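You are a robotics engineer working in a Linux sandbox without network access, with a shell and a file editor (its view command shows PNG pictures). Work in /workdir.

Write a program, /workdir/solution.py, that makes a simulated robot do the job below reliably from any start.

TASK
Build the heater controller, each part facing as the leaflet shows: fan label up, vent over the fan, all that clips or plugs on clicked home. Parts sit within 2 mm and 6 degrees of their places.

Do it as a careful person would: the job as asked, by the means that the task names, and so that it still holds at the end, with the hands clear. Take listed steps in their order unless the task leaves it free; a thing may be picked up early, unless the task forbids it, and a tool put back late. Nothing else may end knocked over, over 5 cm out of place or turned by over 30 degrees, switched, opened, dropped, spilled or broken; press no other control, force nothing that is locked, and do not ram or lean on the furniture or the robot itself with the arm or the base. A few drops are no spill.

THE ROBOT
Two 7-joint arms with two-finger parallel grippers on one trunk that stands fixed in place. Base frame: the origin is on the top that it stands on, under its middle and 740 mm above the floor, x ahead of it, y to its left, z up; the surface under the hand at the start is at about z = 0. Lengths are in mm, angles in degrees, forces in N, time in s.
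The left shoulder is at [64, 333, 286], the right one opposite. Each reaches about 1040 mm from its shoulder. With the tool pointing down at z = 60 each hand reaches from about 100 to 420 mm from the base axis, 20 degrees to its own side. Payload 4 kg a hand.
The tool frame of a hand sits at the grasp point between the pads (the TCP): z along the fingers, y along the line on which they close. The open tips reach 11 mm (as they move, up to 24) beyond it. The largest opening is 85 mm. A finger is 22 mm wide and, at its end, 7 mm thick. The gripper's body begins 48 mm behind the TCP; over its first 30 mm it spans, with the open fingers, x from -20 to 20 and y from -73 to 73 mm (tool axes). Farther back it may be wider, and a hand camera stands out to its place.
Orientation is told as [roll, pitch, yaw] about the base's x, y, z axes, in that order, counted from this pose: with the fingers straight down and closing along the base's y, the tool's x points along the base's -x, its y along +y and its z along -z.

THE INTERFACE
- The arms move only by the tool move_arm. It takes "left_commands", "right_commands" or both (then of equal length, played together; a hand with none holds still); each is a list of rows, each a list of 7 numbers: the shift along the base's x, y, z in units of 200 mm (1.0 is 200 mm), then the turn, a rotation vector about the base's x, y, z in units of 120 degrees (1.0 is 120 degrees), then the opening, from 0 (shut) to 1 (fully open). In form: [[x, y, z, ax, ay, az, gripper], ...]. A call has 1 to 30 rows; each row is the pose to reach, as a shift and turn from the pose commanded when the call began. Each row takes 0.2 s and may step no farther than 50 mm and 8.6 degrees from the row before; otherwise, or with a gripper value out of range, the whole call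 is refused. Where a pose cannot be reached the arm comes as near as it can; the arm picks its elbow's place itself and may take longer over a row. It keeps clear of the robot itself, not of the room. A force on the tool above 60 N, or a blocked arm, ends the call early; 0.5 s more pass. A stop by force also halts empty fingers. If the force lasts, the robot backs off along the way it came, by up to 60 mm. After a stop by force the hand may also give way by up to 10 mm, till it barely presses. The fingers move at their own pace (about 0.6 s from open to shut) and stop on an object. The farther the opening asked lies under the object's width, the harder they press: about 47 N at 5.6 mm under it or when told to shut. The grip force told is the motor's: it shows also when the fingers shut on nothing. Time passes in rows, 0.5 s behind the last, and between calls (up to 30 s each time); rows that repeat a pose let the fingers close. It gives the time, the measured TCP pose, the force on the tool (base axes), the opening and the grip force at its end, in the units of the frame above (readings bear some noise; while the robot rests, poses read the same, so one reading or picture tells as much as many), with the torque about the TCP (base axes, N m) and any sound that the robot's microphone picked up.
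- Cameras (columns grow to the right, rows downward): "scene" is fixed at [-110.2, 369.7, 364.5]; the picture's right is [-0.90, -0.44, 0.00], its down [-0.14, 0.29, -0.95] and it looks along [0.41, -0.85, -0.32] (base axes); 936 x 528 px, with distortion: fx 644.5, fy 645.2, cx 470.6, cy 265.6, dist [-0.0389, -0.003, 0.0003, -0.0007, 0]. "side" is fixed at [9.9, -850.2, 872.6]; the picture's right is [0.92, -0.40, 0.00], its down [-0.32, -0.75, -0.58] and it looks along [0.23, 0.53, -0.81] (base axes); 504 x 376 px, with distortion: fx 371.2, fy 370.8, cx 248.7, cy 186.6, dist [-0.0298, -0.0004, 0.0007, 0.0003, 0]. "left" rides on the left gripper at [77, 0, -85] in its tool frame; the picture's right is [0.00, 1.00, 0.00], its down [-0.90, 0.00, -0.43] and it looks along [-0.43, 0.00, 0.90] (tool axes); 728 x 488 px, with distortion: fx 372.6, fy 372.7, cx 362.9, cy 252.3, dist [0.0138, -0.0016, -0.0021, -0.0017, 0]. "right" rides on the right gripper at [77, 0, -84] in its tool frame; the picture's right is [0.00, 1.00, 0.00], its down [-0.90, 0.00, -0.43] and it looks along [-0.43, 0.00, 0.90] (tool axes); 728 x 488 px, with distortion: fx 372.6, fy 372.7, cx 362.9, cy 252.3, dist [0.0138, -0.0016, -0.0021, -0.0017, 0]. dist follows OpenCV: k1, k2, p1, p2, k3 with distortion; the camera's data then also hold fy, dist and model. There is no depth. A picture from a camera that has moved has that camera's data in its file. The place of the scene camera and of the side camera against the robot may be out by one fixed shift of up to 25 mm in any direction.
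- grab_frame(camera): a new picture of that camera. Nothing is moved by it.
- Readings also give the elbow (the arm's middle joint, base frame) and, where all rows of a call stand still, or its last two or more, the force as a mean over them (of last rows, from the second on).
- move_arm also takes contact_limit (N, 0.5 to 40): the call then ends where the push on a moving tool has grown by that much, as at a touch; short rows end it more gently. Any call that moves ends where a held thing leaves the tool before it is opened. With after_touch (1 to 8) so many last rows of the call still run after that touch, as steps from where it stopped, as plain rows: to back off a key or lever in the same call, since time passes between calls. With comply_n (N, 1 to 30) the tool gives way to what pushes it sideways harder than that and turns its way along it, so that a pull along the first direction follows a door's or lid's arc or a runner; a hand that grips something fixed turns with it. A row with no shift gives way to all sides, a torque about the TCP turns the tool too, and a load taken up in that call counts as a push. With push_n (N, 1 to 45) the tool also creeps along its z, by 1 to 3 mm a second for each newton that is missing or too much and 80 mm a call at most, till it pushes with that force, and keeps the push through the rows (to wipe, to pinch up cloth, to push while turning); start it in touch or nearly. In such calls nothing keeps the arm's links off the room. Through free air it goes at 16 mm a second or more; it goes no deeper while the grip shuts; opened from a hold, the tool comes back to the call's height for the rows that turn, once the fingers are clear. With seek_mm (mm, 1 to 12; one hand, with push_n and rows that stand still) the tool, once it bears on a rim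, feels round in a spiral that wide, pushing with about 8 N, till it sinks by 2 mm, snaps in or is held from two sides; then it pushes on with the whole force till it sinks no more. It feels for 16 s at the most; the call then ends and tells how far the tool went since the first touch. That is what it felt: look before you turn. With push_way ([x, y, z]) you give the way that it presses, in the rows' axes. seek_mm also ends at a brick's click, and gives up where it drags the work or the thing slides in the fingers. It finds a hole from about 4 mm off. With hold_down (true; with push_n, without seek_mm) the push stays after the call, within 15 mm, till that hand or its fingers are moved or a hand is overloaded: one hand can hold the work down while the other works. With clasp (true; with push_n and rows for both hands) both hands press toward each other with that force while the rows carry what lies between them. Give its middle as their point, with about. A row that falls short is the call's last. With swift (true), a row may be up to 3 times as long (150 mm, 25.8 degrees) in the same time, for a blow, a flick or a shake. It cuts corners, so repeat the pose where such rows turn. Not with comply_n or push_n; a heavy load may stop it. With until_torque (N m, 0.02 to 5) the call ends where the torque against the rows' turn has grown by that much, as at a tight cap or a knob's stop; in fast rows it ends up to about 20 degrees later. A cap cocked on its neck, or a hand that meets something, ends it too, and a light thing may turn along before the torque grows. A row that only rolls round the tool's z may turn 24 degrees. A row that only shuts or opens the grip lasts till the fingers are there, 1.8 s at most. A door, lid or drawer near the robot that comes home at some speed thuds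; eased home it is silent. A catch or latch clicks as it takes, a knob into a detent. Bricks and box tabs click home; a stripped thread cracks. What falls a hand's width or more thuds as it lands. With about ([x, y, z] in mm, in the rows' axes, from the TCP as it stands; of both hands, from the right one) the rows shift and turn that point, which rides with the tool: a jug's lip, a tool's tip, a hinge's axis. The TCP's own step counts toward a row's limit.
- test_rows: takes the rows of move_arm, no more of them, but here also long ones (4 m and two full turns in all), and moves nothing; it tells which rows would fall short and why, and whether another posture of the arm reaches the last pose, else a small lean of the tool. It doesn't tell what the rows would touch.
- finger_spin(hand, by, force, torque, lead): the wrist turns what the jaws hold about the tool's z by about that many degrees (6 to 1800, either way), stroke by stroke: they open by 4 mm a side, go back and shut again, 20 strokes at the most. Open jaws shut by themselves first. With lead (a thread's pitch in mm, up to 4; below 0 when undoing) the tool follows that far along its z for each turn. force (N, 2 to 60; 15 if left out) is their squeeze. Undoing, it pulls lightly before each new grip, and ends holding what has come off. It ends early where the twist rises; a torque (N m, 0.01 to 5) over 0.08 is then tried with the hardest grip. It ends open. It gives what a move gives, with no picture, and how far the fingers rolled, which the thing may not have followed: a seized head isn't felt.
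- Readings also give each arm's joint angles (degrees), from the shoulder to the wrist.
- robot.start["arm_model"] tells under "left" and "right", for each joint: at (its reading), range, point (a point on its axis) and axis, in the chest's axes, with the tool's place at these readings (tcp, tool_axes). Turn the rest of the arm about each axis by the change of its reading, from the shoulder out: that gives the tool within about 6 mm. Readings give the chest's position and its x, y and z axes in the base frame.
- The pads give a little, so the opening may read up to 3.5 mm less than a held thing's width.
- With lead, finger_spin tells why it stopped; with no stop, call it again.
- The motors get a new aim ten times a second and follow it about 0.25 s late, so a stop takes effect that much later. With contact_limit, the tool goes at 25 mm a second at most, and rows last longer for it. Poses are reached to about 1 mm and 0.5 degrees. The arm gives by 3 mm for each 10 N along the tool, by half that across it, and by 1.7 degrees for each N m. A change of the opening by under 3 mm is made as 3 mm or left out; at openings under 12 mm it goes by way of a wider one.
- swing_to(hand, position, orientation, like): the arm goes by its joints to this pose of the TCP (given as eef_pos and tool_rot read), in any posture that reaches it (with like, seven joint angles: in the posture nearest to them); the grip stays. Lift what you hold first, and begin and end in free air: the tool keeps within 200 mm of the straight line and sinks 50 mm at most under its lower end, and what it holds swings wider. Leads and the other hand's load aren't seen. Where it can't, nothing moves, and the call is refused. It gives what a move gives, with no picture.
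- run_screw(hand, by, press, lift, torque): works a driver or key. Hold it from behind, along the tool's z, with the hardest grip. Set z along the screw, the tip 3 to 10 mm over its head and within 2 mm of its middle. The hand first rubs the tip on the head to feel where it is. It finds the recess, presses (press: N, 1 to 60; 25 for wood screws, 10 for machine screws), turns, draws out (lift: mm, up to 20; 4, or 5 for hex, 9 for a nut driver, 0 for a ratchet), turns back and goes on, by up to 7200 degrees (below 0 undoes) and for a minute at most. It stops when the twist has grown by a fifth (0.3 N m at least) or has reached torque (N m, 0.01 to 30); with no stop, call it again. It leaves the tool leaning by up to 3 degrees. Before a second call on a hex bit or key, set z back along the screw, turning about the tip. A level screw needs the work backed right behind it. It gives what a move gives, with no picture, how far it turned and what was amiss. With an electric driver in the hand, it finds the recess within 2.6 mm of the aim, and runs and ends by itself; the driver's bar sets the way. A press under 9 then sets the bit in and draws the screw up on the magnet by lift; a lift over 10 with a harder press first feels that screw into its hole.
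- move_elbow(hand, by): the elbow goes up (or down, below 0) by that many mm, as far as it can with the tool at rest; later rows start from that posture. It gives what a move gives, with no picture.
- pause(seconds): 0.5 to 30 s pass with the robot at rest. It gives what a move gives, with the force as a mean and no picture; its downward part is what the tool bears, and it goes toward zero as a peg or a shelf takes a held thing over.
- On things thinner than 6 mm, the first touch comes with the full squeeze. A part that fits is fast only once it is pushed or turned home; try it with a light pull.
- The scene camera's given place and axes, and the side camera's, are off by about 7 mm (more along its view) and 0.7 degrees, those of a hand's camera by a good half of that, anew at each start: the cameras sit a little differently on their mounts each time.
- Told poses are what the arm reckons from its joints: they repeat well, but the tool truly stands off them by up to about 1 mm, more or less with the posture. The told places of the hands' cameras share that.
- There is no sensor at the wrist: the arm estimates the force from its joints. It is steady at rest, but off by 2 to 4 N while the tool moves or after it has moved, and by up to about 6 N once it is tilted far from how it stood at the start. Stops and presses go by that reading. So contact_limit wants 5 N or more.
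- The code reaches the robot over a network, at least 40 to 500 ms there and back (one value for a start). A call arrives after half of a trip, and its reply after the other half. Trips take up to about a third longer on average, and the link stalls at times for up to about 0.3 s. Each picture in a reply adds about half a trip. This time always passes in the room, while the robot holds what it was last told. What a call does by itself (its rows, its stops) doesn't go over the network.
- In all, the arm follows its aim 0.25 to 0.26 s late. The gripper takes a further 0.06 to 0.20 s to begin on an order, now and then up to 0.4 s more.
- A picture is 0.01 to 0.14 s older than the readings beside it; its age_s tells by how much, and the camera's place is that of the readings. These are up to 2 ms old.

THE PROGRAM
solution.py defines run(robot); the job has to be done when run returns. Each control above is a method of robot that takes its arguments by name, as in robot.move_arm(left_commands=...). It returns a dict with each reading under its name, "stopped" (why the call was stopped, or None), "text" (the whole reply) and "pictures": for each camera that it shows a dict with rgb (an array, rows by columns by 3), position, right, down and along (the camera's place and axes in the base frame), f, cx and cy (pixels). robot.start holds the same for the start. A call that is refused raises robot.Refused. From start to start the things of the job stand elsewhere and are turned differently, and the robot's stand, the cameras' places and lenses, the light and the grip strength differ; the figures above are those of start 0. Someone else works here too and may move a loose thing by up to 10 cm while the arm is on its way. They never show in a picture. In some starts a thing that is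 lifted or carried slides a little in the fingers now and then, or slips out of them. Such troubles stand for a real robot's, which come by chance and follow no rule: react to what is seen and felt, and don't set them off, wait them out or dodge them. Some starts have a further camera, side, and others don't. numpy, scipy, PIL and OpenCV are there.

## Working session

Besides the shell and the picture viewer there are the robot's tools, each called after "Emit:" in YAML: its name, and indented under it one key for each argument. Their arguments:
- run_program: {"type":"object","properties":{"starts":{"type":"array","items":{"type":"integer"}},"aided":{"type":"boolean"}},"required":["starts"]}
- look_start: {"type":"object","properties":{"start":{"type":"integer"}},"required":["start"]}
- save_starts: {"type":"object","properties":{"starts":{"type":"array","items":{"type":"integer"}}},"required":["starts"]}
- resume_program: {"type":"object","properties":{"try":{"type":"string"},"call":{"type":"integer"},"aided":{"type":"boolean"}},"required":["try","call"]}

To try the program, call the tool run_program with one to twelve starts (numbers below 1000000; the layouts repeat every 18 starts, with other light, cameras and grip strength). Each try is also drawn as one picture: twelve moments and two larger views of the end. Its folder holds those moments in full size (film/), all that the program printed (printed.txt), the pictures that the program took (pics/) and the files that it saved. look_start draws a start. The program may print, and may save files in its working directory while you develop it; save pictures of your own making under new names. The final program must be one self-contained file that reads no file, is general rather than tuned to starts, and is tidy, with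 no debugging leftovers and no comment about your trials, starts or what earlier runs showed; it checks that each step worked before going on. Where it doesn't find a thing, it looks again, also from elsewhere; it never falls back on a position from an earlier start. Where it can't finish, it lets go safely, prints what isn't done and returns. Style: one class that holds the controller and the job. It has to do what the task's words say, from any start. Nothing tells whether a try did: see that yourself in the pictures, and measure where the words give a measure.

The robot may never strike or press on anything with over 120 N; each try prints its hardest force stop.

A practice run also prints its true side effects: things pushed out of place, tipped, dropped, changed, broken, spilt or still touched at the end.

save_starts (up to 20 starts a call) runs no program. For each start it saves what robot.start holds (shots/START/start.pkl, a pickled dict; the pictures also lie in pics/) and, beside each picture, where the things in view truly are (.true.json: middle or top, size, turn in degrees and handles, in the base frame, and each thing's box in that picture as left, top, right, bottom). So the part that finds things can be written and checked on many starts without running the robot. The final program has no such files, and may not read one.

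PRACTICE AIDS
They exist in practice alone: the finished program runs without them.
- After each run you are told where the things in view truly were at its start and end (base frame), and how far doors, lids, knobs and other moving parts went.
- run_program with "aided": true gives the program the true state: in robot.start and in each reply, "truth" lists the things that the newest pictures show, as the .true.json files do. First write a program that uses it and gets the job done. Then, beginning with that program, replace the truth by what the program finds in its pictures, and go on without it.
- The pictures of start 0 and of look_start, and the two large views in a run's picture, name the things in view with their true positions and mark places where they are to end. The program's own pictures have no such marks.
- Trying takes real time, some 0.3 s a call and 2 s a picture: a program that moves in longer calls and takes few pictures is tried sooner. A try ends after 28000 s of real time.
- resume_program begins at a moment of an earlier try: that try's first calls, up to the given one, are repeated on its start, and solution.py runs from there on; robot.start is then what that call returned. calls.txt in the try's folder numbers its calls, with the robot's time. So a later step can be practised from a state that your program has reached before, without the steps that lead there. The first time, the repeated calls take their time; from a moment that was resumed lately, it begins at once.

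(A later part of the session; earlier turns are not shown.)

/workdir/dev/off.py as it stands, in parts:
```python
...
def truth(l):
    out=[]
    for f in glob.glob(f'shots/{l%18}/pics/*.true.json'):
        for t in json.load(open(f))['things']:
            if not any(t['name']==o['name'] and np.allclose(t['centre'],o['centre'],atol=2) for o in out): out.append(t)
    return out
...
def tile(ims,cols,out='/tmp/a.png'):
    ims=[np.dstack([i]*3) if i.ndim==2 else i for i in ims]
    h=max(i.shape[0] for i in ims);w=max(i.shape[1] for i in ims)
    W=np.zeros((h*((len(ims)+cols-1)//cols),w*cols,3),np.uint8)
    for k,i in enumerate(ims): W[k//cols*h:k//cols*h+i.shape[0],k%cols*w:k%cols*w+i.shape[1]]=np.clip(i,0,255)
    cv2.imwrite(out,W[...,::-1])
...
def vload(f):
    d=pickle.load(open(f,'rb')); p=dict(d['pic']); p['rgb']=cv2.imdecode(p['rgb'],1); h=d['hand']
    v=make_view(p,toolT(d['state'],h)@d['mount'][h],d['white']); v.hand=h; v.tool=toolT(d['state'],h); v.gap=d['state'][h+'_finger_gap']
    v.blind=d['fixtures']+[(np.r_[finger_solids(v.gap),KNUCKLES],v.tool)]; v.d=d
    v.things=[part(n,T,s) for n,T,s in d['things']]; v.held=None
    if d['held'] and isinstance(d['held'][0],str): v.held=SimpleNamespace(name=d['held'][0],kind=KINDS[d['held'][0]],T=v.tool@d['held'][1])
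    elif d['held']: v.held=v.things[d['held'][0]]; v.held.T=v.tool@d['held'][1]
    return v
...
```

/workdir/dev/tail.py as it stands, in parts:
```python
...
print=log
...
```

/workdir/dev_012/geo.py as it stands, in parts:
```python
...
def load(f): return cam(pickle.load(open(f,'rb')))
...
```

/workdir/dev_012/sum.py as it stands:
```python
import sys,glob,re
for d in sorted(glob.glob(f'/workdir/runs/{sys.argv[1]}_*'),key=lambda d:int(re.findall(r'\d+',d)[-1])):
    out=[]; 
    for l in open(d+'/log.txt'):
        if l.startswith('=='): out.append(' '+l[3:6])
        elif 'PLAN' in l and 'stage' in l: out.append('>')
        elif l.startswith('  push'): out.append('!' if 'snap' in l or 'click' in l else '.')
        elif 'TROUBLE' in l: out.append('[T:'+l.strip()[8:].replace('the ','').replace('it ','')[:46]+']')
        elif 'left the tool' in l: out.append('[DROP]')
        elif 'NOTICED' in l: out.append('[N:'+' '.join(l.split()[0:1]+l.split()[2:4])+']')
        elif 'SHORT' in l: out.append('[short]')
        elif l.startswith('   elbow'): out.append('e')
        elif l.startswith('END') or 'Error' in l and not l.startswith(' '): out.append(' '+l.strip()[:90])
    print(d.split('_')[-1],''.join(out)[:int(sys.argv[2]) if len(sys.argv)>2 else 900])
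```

```bash
cd /workdir && python3 dev/sum.py 015 1500; cat dev/gm.py; grep -n "STOP: [^N]" runs/015_start2/log.txt | head -8 | cut -c1-260
```

```text
start2  spaU[DROP][N:spacer 0.69][I:spacer 0.72]. spa. spa>.. spa>.>.U[DROP][N:spacer 0.52][I:spacer 0.60]. boa[DROP][N:board 0.40][I:board 0.31][N:board 0.39][I:board 0.29][T:left arm was stopped: stopped in row 9 (left h][T:no board is to be seen][T:left arm fell short][T:Traceback (most recent call last):{x16}] GAVE UP Error the board: row 1 steps farther than a row can; nothing moved cli[T:Traceback (most recent call last):][T:Traceback (most recent call last):][T:Traceback (most recent call last):][T:Traceback (most recent call last):][T:Traceback (most recent call last):][T:Traceback (most recent call last):][T:Traceback (most recent call last):][T:Traceback (most recent call last):][T:Traceback (most recent call last):][T:Traceback (most recent call last):][T:Traceback (most recent call last):][T:Traceback (most recent call last):][T:Traceback (most recent call last):][T:Traceback (most recent call last):][T:Traceback (most recent call last):][T:Traceback (most recent call last):][T:Traceback (most recent call last):][T:Traceback (most recent call last):][T:Traceback (most recent call last):][T:Traceback (most recent call last):] GAVE UP Error the clip{x4}: row 1 steps farther than a row can; nothing moved rel IndexError: list index out of range END t 966.6 real 1418 calls 834
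start11  spa[DROP][N:spacer 0.49][I:spacer 0.61]. spa. spa. spa>>.>.>.. boaU[DROP][N:board 0.44][I:board 0.55]UU[I:board 0.61][T:there is no way to take there]UU[I:board 0.60][T:there is no way to take there]UU[I:board 0.61][T:there is no way to take there]UU[I:board 0.60{x4}][T:there is no way to take there]UU[I:board 0.61][T:there is no way to take there]UU[I:board 0.60][T:there is no way to take there]UU[I:board 0.61][T:there is no way to take there]UU[I:board 0.61][T:there is no way to take there]UU[I:board 0.60][T:there is no way to take there]UU[I:board 0.61{x5}][T:there is no way to take there]UU[I:board 0.60][T:there is no way to take there]UU[I:board 0.61][T:there is no way to take there] GAVE UP Error the board: there is no way to take it there cliUU[I:clip 0.69][I:clip 0.71{x3}][T:there is no way to take there]UU[I:clip 0.70][I:clip 0.73][I:clip 0.69][I:clip 0.71][T:there is no way to take there]UU[I:clip 0.73][I:clip 0.72][I:clip 0.70][I:clip 0.70][T:there is no way to take there]UU[I:clip 0.72][I:clip 0.73][I:clip 0.71][I:clip 0.71][T:there is no way to take there]UU[I:clip 0.71][I:clip 0.73][I:clip 0.70][I:clip 0.70][T:there is no way to take there]UU[I:clip 0.73][I:clip 0.70{x3}][T:there is no way to take there]UU[I:clip 0.70][I:clip 0.72][I:clip 0.69][I:clip 0.71][T:there is no way to take there]UU[I:clip 0.70][I:clip 0.73][I:clip 0.71][I:clip 0.69][T:there is no way to take there]UU[I:clip 0.71][I:clip 0.69][I:clip 0.72][I:clip 0.70][T:there is no way to take there]U
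start13  spa[DROP][N:spacer 0.61][I:spacer 0.62]. spa. spa. spa>.>[T:there is no free spot for it].U>[DROP][N:spacer 0.55][I:spacer 0.58]UU[I:spacer 0.59][T:there is no way to take there]UU[I:spacer 0.57][T:there is no way to take there]UU[I:spacer 0.57][T:there is no way to take there]UU[I:spacer 0.58{x3}][T:there is no way to take there]UU[I:spacer 0.57][T:there is no way to take there]UU[I:spacer 0.60][T:there is no way to take there]UU[I:spacer 0.56][T:there is no way to take there]UU[I:spacer 0.58{x4}][T:there is no way to take there]UU[I:spacer 0.57][T:there is no way to take there]UU[I:spacer 0.57][T:there is no way to take there]UU[I:spacer 0.58][T:there is no way to take there]UU[I:spacer 0.60][T:there is no way to take there] GAVE UP Error the spacer: there is no way to take it there boa[DROP][T:no board is to be seen][N:board 0.32][I:board 0.04][T:no board is to be seen][T:no board is to be seen][N:hood 0.56][T:no board is to be seen{x4}][short][T:left arm fell short][N:board 0.32][I:board 0.04][T:no board is to be seen{x11}] GAVE UP Error the board: no board is to be seen cli! cli[DROP][N:clip 0.54][I:clip 0.67][DROP][N:clip 0.78][I:clip 0.67]! cli! cliUU[I:hood 0.01][I:clip 0.63][T:there is no way to take there]>.>.! rel[short]U IndexError: list index out of range END t 7660.3 real 6445 calls 3777
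start15  spa[DROP][N:spacer 0.62][I:spacer 0.64]. spa. spa. spa>.. boa[DROP][N:board 0.44][I:board 0.48]. cli[N:clip 0.68][I:clip 0.67][DROP][N:clip 0.74][I:clip 0.59]! cli[DROP][N:clip 0.79][I:clip 0.65]! cli! cli>........[T:does not go in]{x8}.[N:sensor 0.51].......[T:does not go in].{x8}[T:has slid in fingers]........[T:does not go in] GAVE UP Error the clip: it does not go in. rel>[DROP][N:relay 0.67][I:relay 0.60]! rel>.>.! rad[DROP][N:radio 0.44][I:radio 0.55].! plu>[DROP][N:plug 0.71][I:plug 0.61]>.! fan[DROP][N:fan 0.67][I:fan 0.59]. sen[I:sensor 0.59][DROP][N:sensor 0.43][I:sensor 0.18][N:sensor 0.42][I:sensor 0.20][N:sensor 0.34][I:sensor 0.21][N:sensor 0.42][I:sensor 0.14][N:sensor 0.49][I:sensor 0.16][N:sensor 0.49][I:sensor 0.10][N:sensor 0.36][I:sensor 0.14][T:no sensor is to be seen][N:sensor 0.30][I:sensor 0.15][N:sensor 0.39][I:sensor 0.17][N:sensor 0.37][I:sensor 0.17][N:sensor 0.40][I:sensor 0.13][N:sensor 0.43][I:sensor 0.13][T:no sensor is to be seen][N:sensor 0.31][I:sensor 0.15][N:sensor 0.36][I:sensor 0.16][N:sensor 0.36][I:sensor 0.14][N:sensor 0.43][I:sensor 0.12][N:sensor 0.45][I:sensor 0.08][N:sensor 0.31][I:sensor 0.09][T:no sensor is to be seen][N:sensor 0.35][I:sensor 0.15][N:sensor 0.34][I:sensor 0.18][N:sensor 0.36][I:sensor 0.17][N:sensor 0.41][I:sensor 0.14][N:sensor 0.39][I:sensor 0.17][N:sensor 0.32][I:sensor 0.08][T:no sensor is to be seen][N:sensor 0.34][I:sensor 0.15][N:sensor 0.37][I:sensor 0.18][N:sensor 0.39][I:sensor 0.06][N:sensor 0.46][I:
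exec(open('dev/off.py').read())
ims=[]
for d in sys.argv[1:]:
    g,ob=pickle.load(open(d+'/ground.pkl','rb')); 
    im=np.dstack([np.clip(g*.8,0,255),cv2.resize(ob.astype(np.uint8)*70,g.shape[::-1],interpolation=0),(g>1000)*160]).astype(np.uint8).copy()
    v=pickle.load(open(sorted(glob.glob(d+'/v*.pkl'))[min(8,len(glob.glob(d+'/v*.pkl'))-1)],'rb'))
    for n,T,s in v['things']:
        c=cv2.convexHull(cells(apply(T,corners(KINDS[n].solids))).T[:,::-1].astype(np.int32).copy()); cv2.polylines(im,[c],True,(255,255,255),3)
    for s in SHOULDERS.values(): 
        cv2.circle(im,tuple(int(x) for x in cells(s)[::-1]),30,(255,255,0),-1); cv2.circle(im,tuple(int(x) for x in cells(s)[::-1]),int(400/1.5),(255,255,0),2)
    ims.append(cv2.resize(im[::-1,::-1],None,fx=.35,fy=.35,interpolation=cv2.INTER_AREA))
tile(ims,3)
65:   #260 t=367.2 {} [79.8, 155.6, 85.1] F [-0.2, 1.6, 1.4] gap 0.0 STOP: stopped in row 6 (right hand): the held thing left the tool; the commanded pose is now the measured one  
93:   #429 t=649.8 {} [379.4, 70.5, 238.3] F [-0.2, 2.6, -0.3] gap 84.8 STOP: stopped in row 9 (left hand): the arm was blocked (hand on the other arm); the commanded pose is now the measu  
```

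```bash
cd /workdir && sed -n 60,100p runs/015_start2/log.txt | cut -c1-220; python3 dev/gm.py runs/015_start2 runs/015_start11 runs/015_start13 runs/015_start15; python3 - <<'E'
import pickle
for k in (46,47,48,49):
    d=pickle.load(open(f'/workdir/runs/015_start2/v{k:03d}.pkl','rb')); s=d['state']
    print(k,d['hand'],[s[h+x] for h in('left','right') for x in ('_eef_pos','_tool_rot','_elbow')])
E
```

```text
  v28 staged spacer slide=-0.4 q=0.92 gap 12.0
  push 5.1:-0 2.9:-1 0.4:-2 -1.4:1 -1.4:4 -1.5:12 | left [ 1.25 -0.57 -1.5 ] [ 2. -2. -0.]
  UNTWIST right [41.4, 60.2, -55.7, 123.8, 152.0, 8.7, -80.7] [91.0, 16.2, 1.9, 79.4, -0.7, 84.4, 1.0]
 PLAN #250 spacer right dir=195 tilt=0 cost=0.5 direct spin -105 [-50. 170.  28.] -> [181. 118.  34.]
  v29 refit spacer s=0.71 d [-0.11  0.04  0.  ] 0.0 z 0.05
   #260 t=367.2 {} [79.8, 155.6, 85.1] F [-0.2, 1.6, 1.4] gap 0.0 STOP: stopped in row 6 (right hand): the held thing left the tool; the commanded pose is now the measured one  
  TROUBLE the right arm was stopped: stopped in row 6 (right hand): the held thing left the tool; the commanded pose is now the measured one
  v30 NOTICED spacer 0.52 [ 12. 167.   6.] up [1. 0. 0.]
   elbow right t=382.9 [98.2, 39.5, -1.0, 93.5, 0.7, 46.9, 100.5]
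   elbow right t=392.3 [106.1, 41.9, 22.3, 91.1, -18.9, 50.5, -56.9]
  v33 INSPECT spacer 0.60 views 3 [ 11. 172.   0.] up [0. 0. 1.] was [1. 0. 0.]
 PLAN #282 spacer right dir=285 tilt=0 cost=0.5 direct spin -210 [ 11. 172.  28.] -> [181. 118.  34.]
  v34 refit spacer s=0.72 d [-0.16  0.27  0.  ] 0.0 z 0.05
  v35 held spacer slide=-0.6 q=0.62 gap 12.0
  v35 refit assembly s=0.77 d [-0.34  0.27 -0.15] -0.05 z 0.46
  push [0.02 0.02] 18.5:1 16.1:-0 13.2:-1 6.2:-0 -0.5:3 -0.5:8 -0.5:12 | left [ 0.32 -0.38 -0.51] [-0.  1.  2.]
  v36 refit assembly s=0.78 d [ 0.02  0.23 -0.03] 0.01 z 0.43
  v36 seated spacer q=0.74 a=0.85 [ 0.31 -0.28  0.  ] 0.0
== board #312 t=426.5 real=506
 PLAN #313 board right dir=90 tilt=0 cost=0.1 direct spin 0 [391. 249.  40.] -> [221. 125.  42.]
  v37 refit board s=0.63 d [-0.03  0.32  0.  ] -0.04 z 13.05
  INJECT left the tool row 5/10 [246. 148.  82.]
  TROUBLE injected
  v40 NOTICED board 0.40 [320. 204.   9.] up [-0.  0. -1.]
  v43 INSPECT board 0.31 views 3 [319. 203.   9.] up [-0. -0. -1.] was [-0.  0. -1.]
  v46 NOTICED board 0.39 [325. 208.   9.] up [-0.  0. -1.]
  v49 INSPECT board 0.29 views 3 [319. 203.   9.] up [ 0. -0. -1.] was [-0.  0. -1.]
   elbow right t=553.9 [58.5, 36.1, 20.6, 69.7, -12.6, 76.5, -118.9]
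   elbow left t=608.1 [-0.3, 25.4, -4.2, 86.5, 1.9, 68.3, -4.0]
   test_rows: left hand would fall short: row 20, 21, 22, 23, 24, 25, 26, 27, 28, 29, 30 (row 20: the arm would meet the other arm; short by 20.0 mm and 3.0 degrees; another posture of the arm reaches the last pose
   test_rows: left hand would fall short: row 21, 22, 23, 24, 25, 26, 27, 28, 29, 30 (row 21: the arm would meet the other arm; short by 20.0 mm and 2.0 degrees; another posture of the arm reaches the last pose)
   test_rows: left hand would fall short: row 20, 21, 22, 23, 24, 25, 26, 27, 28, 29, 30 (row 20: the arm would meet the other arm; short by 10.0 mm and 1.0 degrees; another posture of the arm reaches the last pose
   test_rows: left hand would fall short: row 22, 23, 24, 25, 26, 27, 28, 29, 30 (row 22: the arm would meet the other arm; short by 29.0 mm and 3.0 degrees; another posture of the arm reaches the last pose)
   #429 t=649.8 {} [379.4, 70.5, 238.3] F [-0.2, 2.6, -0.3] gap 84.8 STOP: stopped in row 9 (left hand): the arm was blocked (hand on the other arm); the commanded pose is now the measu  
  TROUBLE the left arm was stopped: stopped in row 9 (left hand): the arm was blocked (hand on the other arm); the commanded pose is now the measured one
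   #431 t=651.7 {} [316.3, 91.9, 202.4] F [0.3, -0.1, 0.0] gap 84.8 STOP: None  
   #435 t=665.0 {} [282.1, 702.4, 223.5] F [0.1, 1.2, -0.9] gap 84.8 STOP: None  
   #436 t=667.0 {} [59.8, 789.5, 230.2] F [0.2, -0.5, -0.9] gap 84.8 STOP: None  
   elbow left t=668.2 [-71.3, 25.4, 28.1, 90.9, -13.1, 66.8, 8.8]
   #439 t=671.6 {} [268.1, 167.4, 202.4] F [1.0, 2.0, 1.5] gap 85.2 STOP: None  
   #443 t=682.5 {} [230.9, 174.0, 201.9] F [1.9, 0.6, 1.7] gap 85.2 STOP: None  
46 right [[60.9, 790.5, 229.8], [0.0, -0.1, -8.2], [65.0, 504.1, 668.9], [198.9, 295.5, 240.9], [-0.1, 0.0, 19.9], [163.8, -16.1, 545.8]]
47 right [[61.0, 790.5, 229.8], [0.0, -0.1, -8.2], [65.0, 504.1, 668.9], [294.6, 208.2, 131.1], [-0.2, -0.2, 0.0], [212.1, -64.0, 573.9]]
48 right [[61.0, 790.5, 229.8], [0.0, -0.1, -8.2], [65.0, 504.1, 668.9], [320.0, 238.1, 131.5], [0.2, 0.1, -80.0], [183.0, -25.0, 548.8]]
49 right [[60.9, 790.5, 229.8], [0.0, -0.1, -8.2], [65.0, 504.1, 668.9], [353.8, 218.1, 131.1], [-0.2, 0.0, -160.0], [164.0, -11.8, 540.9]]
```

View /tmp/a.png

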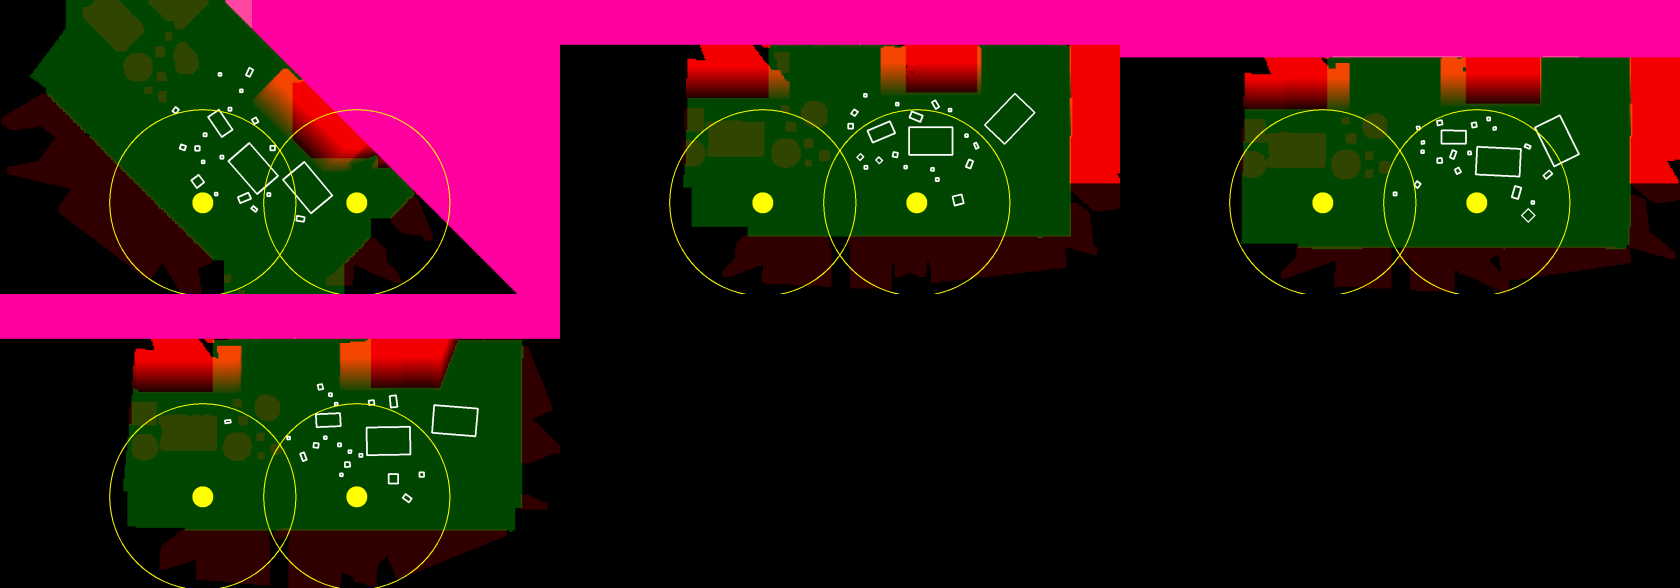

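```bash
cd /workdir && head -5 runs/015_start15/log.txt | cut -c1-420; grep -n "sensor" runs/015_start15/log.txt | head -14 | cut -c1-200; grep -h "runners-up\|^survey" runs/01[2-5]_*/log.txt | cut -c1-260
```

```text
  runners-up kno0.73@547 kno0.49@665
survey bas0.87 spa0.69 spa0.68 spa0.67 spa0.64 boa0.67 cli0.85 cli0.83 cli0.82 cli0.81 rel0.77 rel0.70 rad0.63 plu0.74 fan0.71 sen0.48 pow0.79 hoo0.74 dis0.80 kno0.88 kno0.86
{'left': array([-0.53, -0.78,  3.87, -0.33,  0.15, -0.1 ]), 'right': array([-4.05,  1.89, -1.64, -0.14,  0.5 , -0.27])}
== spacer #26 t=39.5 real=87
   elbow left t=78.5 [-71.3, 25.2, 27.6, 91.2, -12.4, 66.3, -78.3]
329:  v134 NOTICED sensor 0.51 [ 278. -828.    0.] up [0. 0. 1.]
667:== sensor #2842 t=3813.7 real=4508
668:  v264 INSPECT sensor 0.59 views 3 [ 279. -828.    0.] up [0. 0. 1.] was [0. 0. 1.]
669: PLAN #2855 sensor right dir=0 tilt=0 cost=0.2 direct spin 0 [ 279. -828.   35.] -> [ 274. -541.   41.]
670:  v265 refit sensor s=0.74 d [0.01 0.17 0.  ] 1.94 z 0.0
673: PLAN #2869 sensor right dir=0 tilt=0 cost=0.4 direct spin 0 [383. 223.  35.] -> [ 274. -541.   41.]
675:  v266 refit sensor s=0.25 d [-0.02  0.23  0.  ] -1.3 z 0.0
676:  v267 NOTICED sensor 0.43 [390. 205.  12.] up [0. 1. 0.]
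677:  v270 INSPECT sensor 0.18 views 3 [380. 226.  12.] up [ 0. -1. -0.] was [0. 1. 0.]
678:  v271 NOTICED sensor 0.42 [381. 223.  24.] up [-0.  0. -1.]
679:  v274 INSPECT sensor 0.20 views 3 [376. 235.   9.] up [-0.21 -0.98  0.04] was [-0.  0. -1.]
680:  v275 NOTICED sensor 0.34 [380. 220.   0.] up [0. 0. 1.]
682:  v278 INSPECT sensor 0.21 views 3 [391. 224.  13.] up [-0.   -0.99 -0.16] was [0. 0. 1.]
683:  v279 NOTICED sensor 0.42 [394. 226.  24.] up [-0.  0. -1.]
survey bas0.86 spa0.76 spa0.71 spa0.68 spa0.63 boa0.64 cli0.88 cli0.86 cli0.85 cli0.84 rel0.85 rel0.80 rad0.70 plu0.80 fan0.81 sen0.72 pow0.77 hoo0.78 dis0.79 kno0.87 kno0.81
survey bas0.79 spa0.69 spa0.69 spa0.66 spa0.65 boa0.61 cli0.86 cli0.84 cli0.80 cli0.79 rel0.83 rel0.75 rad0.76 plu0.77 fan0.79 sen0.73 pow0.72 hoo0.77 dis0.74 kno0.88 kno0.86
survey bas0.78 spa0.65 spa0.64 spa0.64 spa0.55 boa0.64 cli0.89 cli0.88 cli0.86 cli0.84 rel0.74 rel0.72 rad0.66 plu0.69 fan0.74 sen0.77 pow0.72 hoo0.73 dis0.69 kno0.89 kno0.87
survey bas0.83 spa0.66 spa0.63 spa0.63 spa0.61 boa0.62 cli0.86 cli0.86 cli0.84 cli0.79 rel0.84 rel0.75 rad0.70 plu0.75 fan0.79 sen0.68 pow0.73 hoo0.73 dis0.69 kno0.84 kno0.83
survey bas0.90 spa0.66 spa0.65 spa0.62 spa0.60 boa0.63 cli0.85 cli0.85 cli0.84 cli0.80 rel0.73 rel0.68 rad0.69 plu0.77 fan0.84 sen0.74 pow0.78 hoo0.76 dis0.72 kno0.86 kno0.85
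survey bas0.85 spa0.70 spa0.68 spa0.66 spa0.66 boa0.66 cli0.89 cli0.87 cli0.86 cli0.85 rel0.81 rel0.68 rad0.65 plu0.76 fan0.84 sen0.69 pow0.85 hoo0.77 dis0.79 kno0.93 kno0.88
survey bas0.81 spa0.70 spa0.69 spa0.67 spa0.67 boa0.60 cli0.88 cli0.87 cli0.86 cli0.83 rel0.74 rel0.72 rad0.65 plu0.67 fan0.80 sen0.71 pow0.84 hoo0.77 dis0.76 kno0.88 kno0.88
survey bas0.72 spa0.64 spa0.63 spa0.62 spa0.58 boa0.57 cli0.82 cli0.79 cli0.76 cli0.75 rel0.75 rel0.70 rad0.59 plu0.57 fan0.77 sen0.64 pow0.76 hoo0.53 dis0.70 kno0.85 kno0.83
survey bas0.77 spa0.66 spa0.65 spa0.65 spa0.56 boa0.64 cli0.89 cli0.89 cli0.86 cli0.86 rel0.75 rel0.71 rad0.65 plu0.63 fan0.74 sen0.76 pow0.73 hoo0.73 dis0.69 kno0.88 kno0.87
survey bas0.87 spa0.75 spa0.69 spa0.69 spa0.64 boa0.63 cli0.87 cli0.86 cli0.84 cli0.84 rel0.84 rel0.81 rad0.71 plu0.83 fan0.79 sen0.75 pow0.77 hoo0.76 dis0.80 kno0.87 kno0.81
  runners-up kno0.63@529 kno0.52@637 sen0.48@675
survey bas0.88 spa0.67 spa0.66 spa0.66 spa0.65 boa0.62 cli0.86 cli0.86 cli0.84 cli0.81 rel0.78 rel0.70 rad0.70 plu0.65 fan0.60 sen0.70 pow0.83 hoo0.79 dis0.75 kno0.85 kno0.83
  runners-up kno0.64@556 kno0.50@676 sen0.46@702
survey bas0.81 spa0.65 spa0.64 spa0.63 spa0.63 boa0.63 cli0.81 cli0.78 cli0.77 cli0.68 rel0.77 rel0.74 rad0.66 plu0.68 fan0.74 sen0.72 pow0.81 hoo0.75 dis0.66 kno0.86 kno0.84
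  runners-up kno0.73@547 kno0.49@665
survey bas0.87 spa0.69 spa0.68 spa0.67 spa0.64 boa0.67 cli0.85 cli0.83 cli0.82 cli0.81 rel0.77 rel0.70 rad0.63 plu0.74 fan0.71 sen0.48 pow0.79 hoo0.74 dis0.80 kno0.88 kno0.86
  runners-up kno0.70@561 kno0.55@666 sen0.49@703
survey bas0.77 spa0.65 spa0.65 spa0.65 spa0.51 boa0.64 cli0.89 cli0.89 cli0.85 cli0.85 rel0.74 rel0.71 rad0.65 plu0.65 fan0.75 sen0.77 pow0.72 hoo0.74 dis0.69 kno0.89 kno0.86
```

```bash
cd /workdir && grep -n -A8 "INJECT" runs/015_start13/log.txt | sed -n '/board/,+0p' | head; grep -n -B3 -A4 "INJECT" runs/015_start13/log.txt | sed -n 19,40p | cut -c1-150; python3 - <<'E'
exec(open('dev/off.py').read())
ims=[]
for f in ['015_start2/v038','015_start2/v041','015_start2/v042','015_start11/v036','015_start11/v037','015_start13/v086','015_start13/v087','015_start15/v031','015_start15/v033']:
    v=vload('runs/'+f+'.pkl'); ims.append(cv2.resize(np.clip(v.rgb,0,255),None,fx=.75,fy=.75,interpolation=cv2.INTER_AREA))
tile(ims,3)
E
```

```text
401-== clip #3488 t=7250.5 real=6149
402- PLAN #3489 clip left dir=210 tilt=0 cost=0.9 direct spin 75 [380. -79.  29.] -> [ 219. -350.   46.]
403-  v559 refit clip s=0.70 d [-2.28 -0.27  0.  ] 0.0 z 0.05
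404:  INJECT left the tool row 6/11 [ 292. -265.   84.]
405-  TROUBLE injected
406-  v561 NOTICED clip 0.54 [ 340. -176.    0.] up [0. 0. 1.]
407-   elbow left t=7289.3 [55.6, 52.5, -13.3, 66.6, 12.0, 62.0, 10.3]
408-   elbow left t=7295.4 [55.0, 49.1, -16.9, 75.1, 14.9, 57.9, 85.6]
409-  v564 INSPECT clip 0.67 views 3 [ 340. -176.    0.] up [0. 0. 1.] was [0. 0. 1.]
410- PLAN #3526 clip left dir=270 tilt=-12 cost=2.8 direct spin -240 [104.  20.  28.] -> [ 223. -348.   45.]
411-  v565 refit clip s=0.64 d [-0.43  0.17  0.  ] 0.0 z 0.05
412:  INJECT left the tool row 6/12 [ 167. -203.   84.]
413-  TROUBLE injected
414-   elbow left t=7327.8 [90.9, 40.2, 27.3, 80.5, -19.0, 63.9, -80.8]
415-  v566 NOTICED clip 0.78 [ 138. -133.    0.] up [0. 0. 1.]
416-  v569 INSPECT clip 0.67 views 3 [ 137. -132.    0.] up [ 0. -0.  1.] was [0. 0. 1.]
```

View /tmp/a.png

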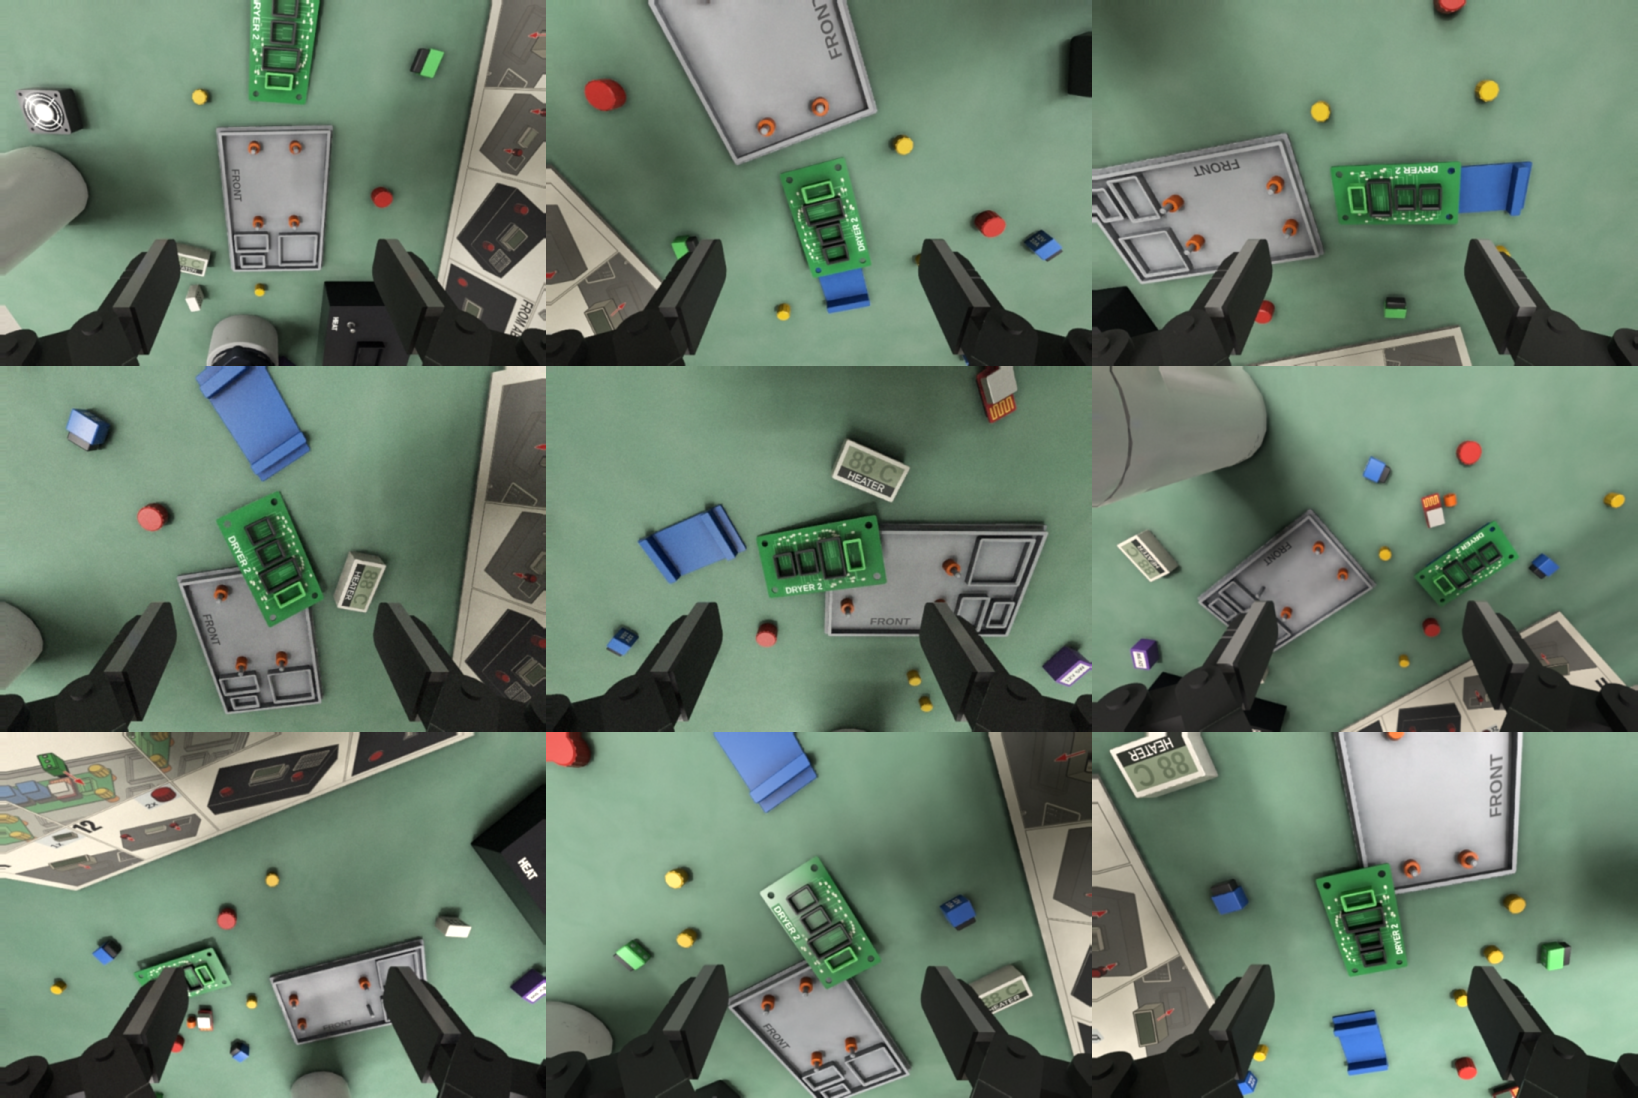

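```bash
cd /workdir && grep -n -B16 -A16 "no free spot" runs/015_start13/log.txt | cut -c1-250; python3 - <<'E'
exec(open('dev/off.py').read())
import collections
for l in range(18):
    t=truth(l); b=[x for x in t if x['name']=='controller base']
    if not b: print(l,'nobase'); continue
    c=np.array(b[0]['centre'][:2]); d=sorted((round(float(np.linalg.norm(np.array(x['centre'][:2])-c))),x['name'],x.get('size')) for x in t)
    print(l,c,[(a,n[:10]) for a,n,s in d if a>330])
    if l==0: print(d)
E
```

```text
29-  v20 refit spacer s=0.73 d [-1.35 -1.74  0.  ] 0.0 z 0.05
30-  v21 held spacer slide=-0.5 q=0.55 gap 11.9
31-  v21 refit assembly s=0.72 d [ 0.66  0.02 -0.09] -0.31 z 0.67
32-  push [-0.09 -0.13] 18.8:-0 16.9:-1 14.5:-1 7.0:-0 -0.5:4 -0.5:9 | left [ 0.41 -0.03 -0.52] [-1.  0.  0.]
33-  v22 refit assembly s=0.73 d [ 0.46 -0.    0.11] 0.15 z 0.79
34-  v22 seated spacer q=0.83 a=0.83 [ 0.03 -0.38  0.  ] 0.0
35-== spacer #166 t=256.9 real=298
36- PLAN #167 spacer right dir=315 tilt=-39 cost=13.0 stage roll 90 [ 343. -329.   27.] -> [ 297. -103.   25.]
37-  v23 refit spacer s=0.70 d [ 0.64 -0.41  0.  ] 0.0 z 10.05
38-   elbow right t=278.7 [95.9, 49.6, 19.6, 119.6, 39.3, 48.0, -155.4]
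39-  v24 staged spacer slide=-0.5 q=0.70 gap 11.9
40-  push 5.3:-0 2.8:-0 0.6:0 -1.4:0 -1.5:5 | left [ 0.44  0.51 -1.47] [ 0. -0.  0.]
41-   test_rows: right hand would fall short: row 27, 28, 29, 30 (row 27: the arm would meet the robot's body; short by 12.0 mm and 2.0 degrees; another posture of the arm reaches the last pose)
42- PLAN #194 spacer right dir=90 tilt=45 cost=8.4 stage roll -90 [ 325. -125.   27.] -> [ 295. -111.   26.]
43-  v25 refit spacer s=0.69 d [-1.25 -1.02  0.  ] -2.75 z 6.0
44-   test_rows: right hand would fall short: row 12, 13 (row 12: the arm would meet the robot's body; short by 2.0 mm and 6.0 degrees; another posture of the arm reaches the last pose)
45:  TROUBLE there is no free spot for it
46-   elbow left t=307.7 [-72.2, 25.4, 26.6, 90.6, -12.0, 67.1, 12.7]
47-  v26 staged spacer slide=0.2 q=0.71 gap 11.9
48-  push 4.8:-0 2.3:0 0.2:1 -0.1:5 -0.1:10 | left [ 0.38 -0.21  0.  ] [-0.  0.  1.]
49-  UNTWIST right [-3.4, 47.9, -17.5, 108.7, 155.0, -57.2, -32.1] [36.6, 8.6, -9.7, 89.4, 1.5, 82.3, -1.6]
50-   test_rows: right hand would fall short: row 28, 29, 30 (row 28: the arm would meet the robot's body; short by 5.0 mm and 0.0 degrees; another posture of the arm reaches the last pose)
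51- PLAN #223 spacer right dir=270 tilt=0 cost=11.1 stage roll 0 [ 313. -117.   30.] -> [ 313. -117.   30.]
52-  v27 refit spacer s=0.62 d [-1.4 -0.2  0. ] -0.26 z 6.0
53-  v28 staged spacer slide=-0.3 q=0.60 gap 10.7
54-   #239 t=353.6 {} [313.1, -116.9, 37.3] F [-1.2, 0.9, 0.5] gap 0.0 STOP: stopped in row 1 (right hand): the held thing left the tool; the commanded pose is now the measured one  
55-  TROUBLE the right arm was stopped: stopped in row 1 (right hand): the held thing left the tool; the commanded pose is now the measured one
56-  v29 NOTICED spacer 0.55 [ 272. -209.    6.] up [1. 0. 0.]
57-   elbow right t=372.5 [14.8, 20.0, -27.8, 139.8, 23.1, 24.1, 57.3]
58-  v32 INSPECT spacer 0.58 views 3 [ 272. -211.    6.] up [-1.  0.  0.] was [1. 0. 0.]
59-  UNTWIST left [-72.1, 25.5, 26.6, 90.5, -12.0, 67.1, 12.7] [-89.6, 16.2, 0.9, 79.5, -0.2, 84.4, 0.4]
60-  UNTWIST right [-80.8, 24.5, 13.8, 90.3, -6.3, 66.1, 88.1] [-87.8, 16.2, 3.2, 79.3, -0.9, 84.5, 1.0]
61-   elbow right t=403.4 [6.4, 22.6, -30.6, 135.5, 25.4, 26.7, -18.4]
0 [ 325. -390.] [(390, 'board clip')]
[(0, 'controller base', [187.0, 119.0, 25.0]), (85, 'relay', [16.0, 19.0, 22.0]), (90, 'board spacer', [12.0, 12.0, 10.0]), (127, 'board spacer', [12.0, 12.0, 10.0]), (128, 'humidity sensor', [13.0, 24.0, 24.0]), (133, 'board clip', [13.0, 13.0, 12.0]), (149, 'board spacer', [12.0, 12.0, 10.0]), (153, 'relay', [16.0, 19.0, 22.0]), (199, 'board clip', [13.0, 13.0, 12.0]), (210, 'power module', [20.0, 34.0, 21.0]), (216, 'controller board', [104.0, 56.0, 9.0]), (217, 'cooling fan', [40.0, 40.0, 20.0]), (224, 'board clip', [13.0, 13.0, 12.0]), (264, 'board spacer', [12.0, 12.0, 10.0]), (313, 'radio module', [18.0, 34.0, 17.0]), (390, 'board clip', [13.0, 13.0, 12.0])]
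1 [ 268. -426.] [(345, 'board spac'), (367, 'board clip'), (369, 'board clip'), (381, 'board spac'), (382, 'humidity s'), (452, 'relay')]
2 [207. 114.] [(337, 'board spac'), (412, 'radio modu'), (416, 'relay'), (428, 'board spac')]
3 [179. 121.] [(337, 'board clip'), (363, 'board spac'), (366, 'board spac'), (397, 'board clip')]
4 [ 325. -290.] [(343, 'board clip'), (356, 'humidity s'), (377, 'board spac'), (384, 'board clip')]
5 [ 353. -479.] [(345, 'board clip'), (403, 'board spac')]
6 [ 324. -412.] [(371, 'cooling fa')]
7 [275.  60.] [(357, 'board spac'), (360, 'board spac'), (365, 'humidity s')]
8 [328. 135.] [(356, 'board spac'), (416, 'board clip')]
9 [ 285. -441.] [(341, 'board clip'), (349, 'relay'), (450, 'board clip')]
10 [ 323. -330.] [(339, 'relay'), (348, 'board clip'), (377, 'radio modu')]
11 [ 325. -390.] [(343, 'board clip')]
12 [205.   6.] [(391, 'cooling fa')]
13 [ 235. -423.] [(333, 'board spac'), (373, 'board clip'), (465, 'board clip')]
14 [ 333. -422.] [(336, 'radio modu'), (347, 'cooling fa'), (351, 'board clip'), (374, 'relay'), (422, 'humidity s')]
15 [ 299. -466.] [(363, 'humidity s'), (371, 'radio modu'), (374, 'relay'), (428, 'board spac')]
16 [330.  38.] [(348, 'board spac'), (384, 'board spac')]
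17 [308. 131.] [(343, 'relay'), (386, 'board spac'), (388, 'board spac')]
```

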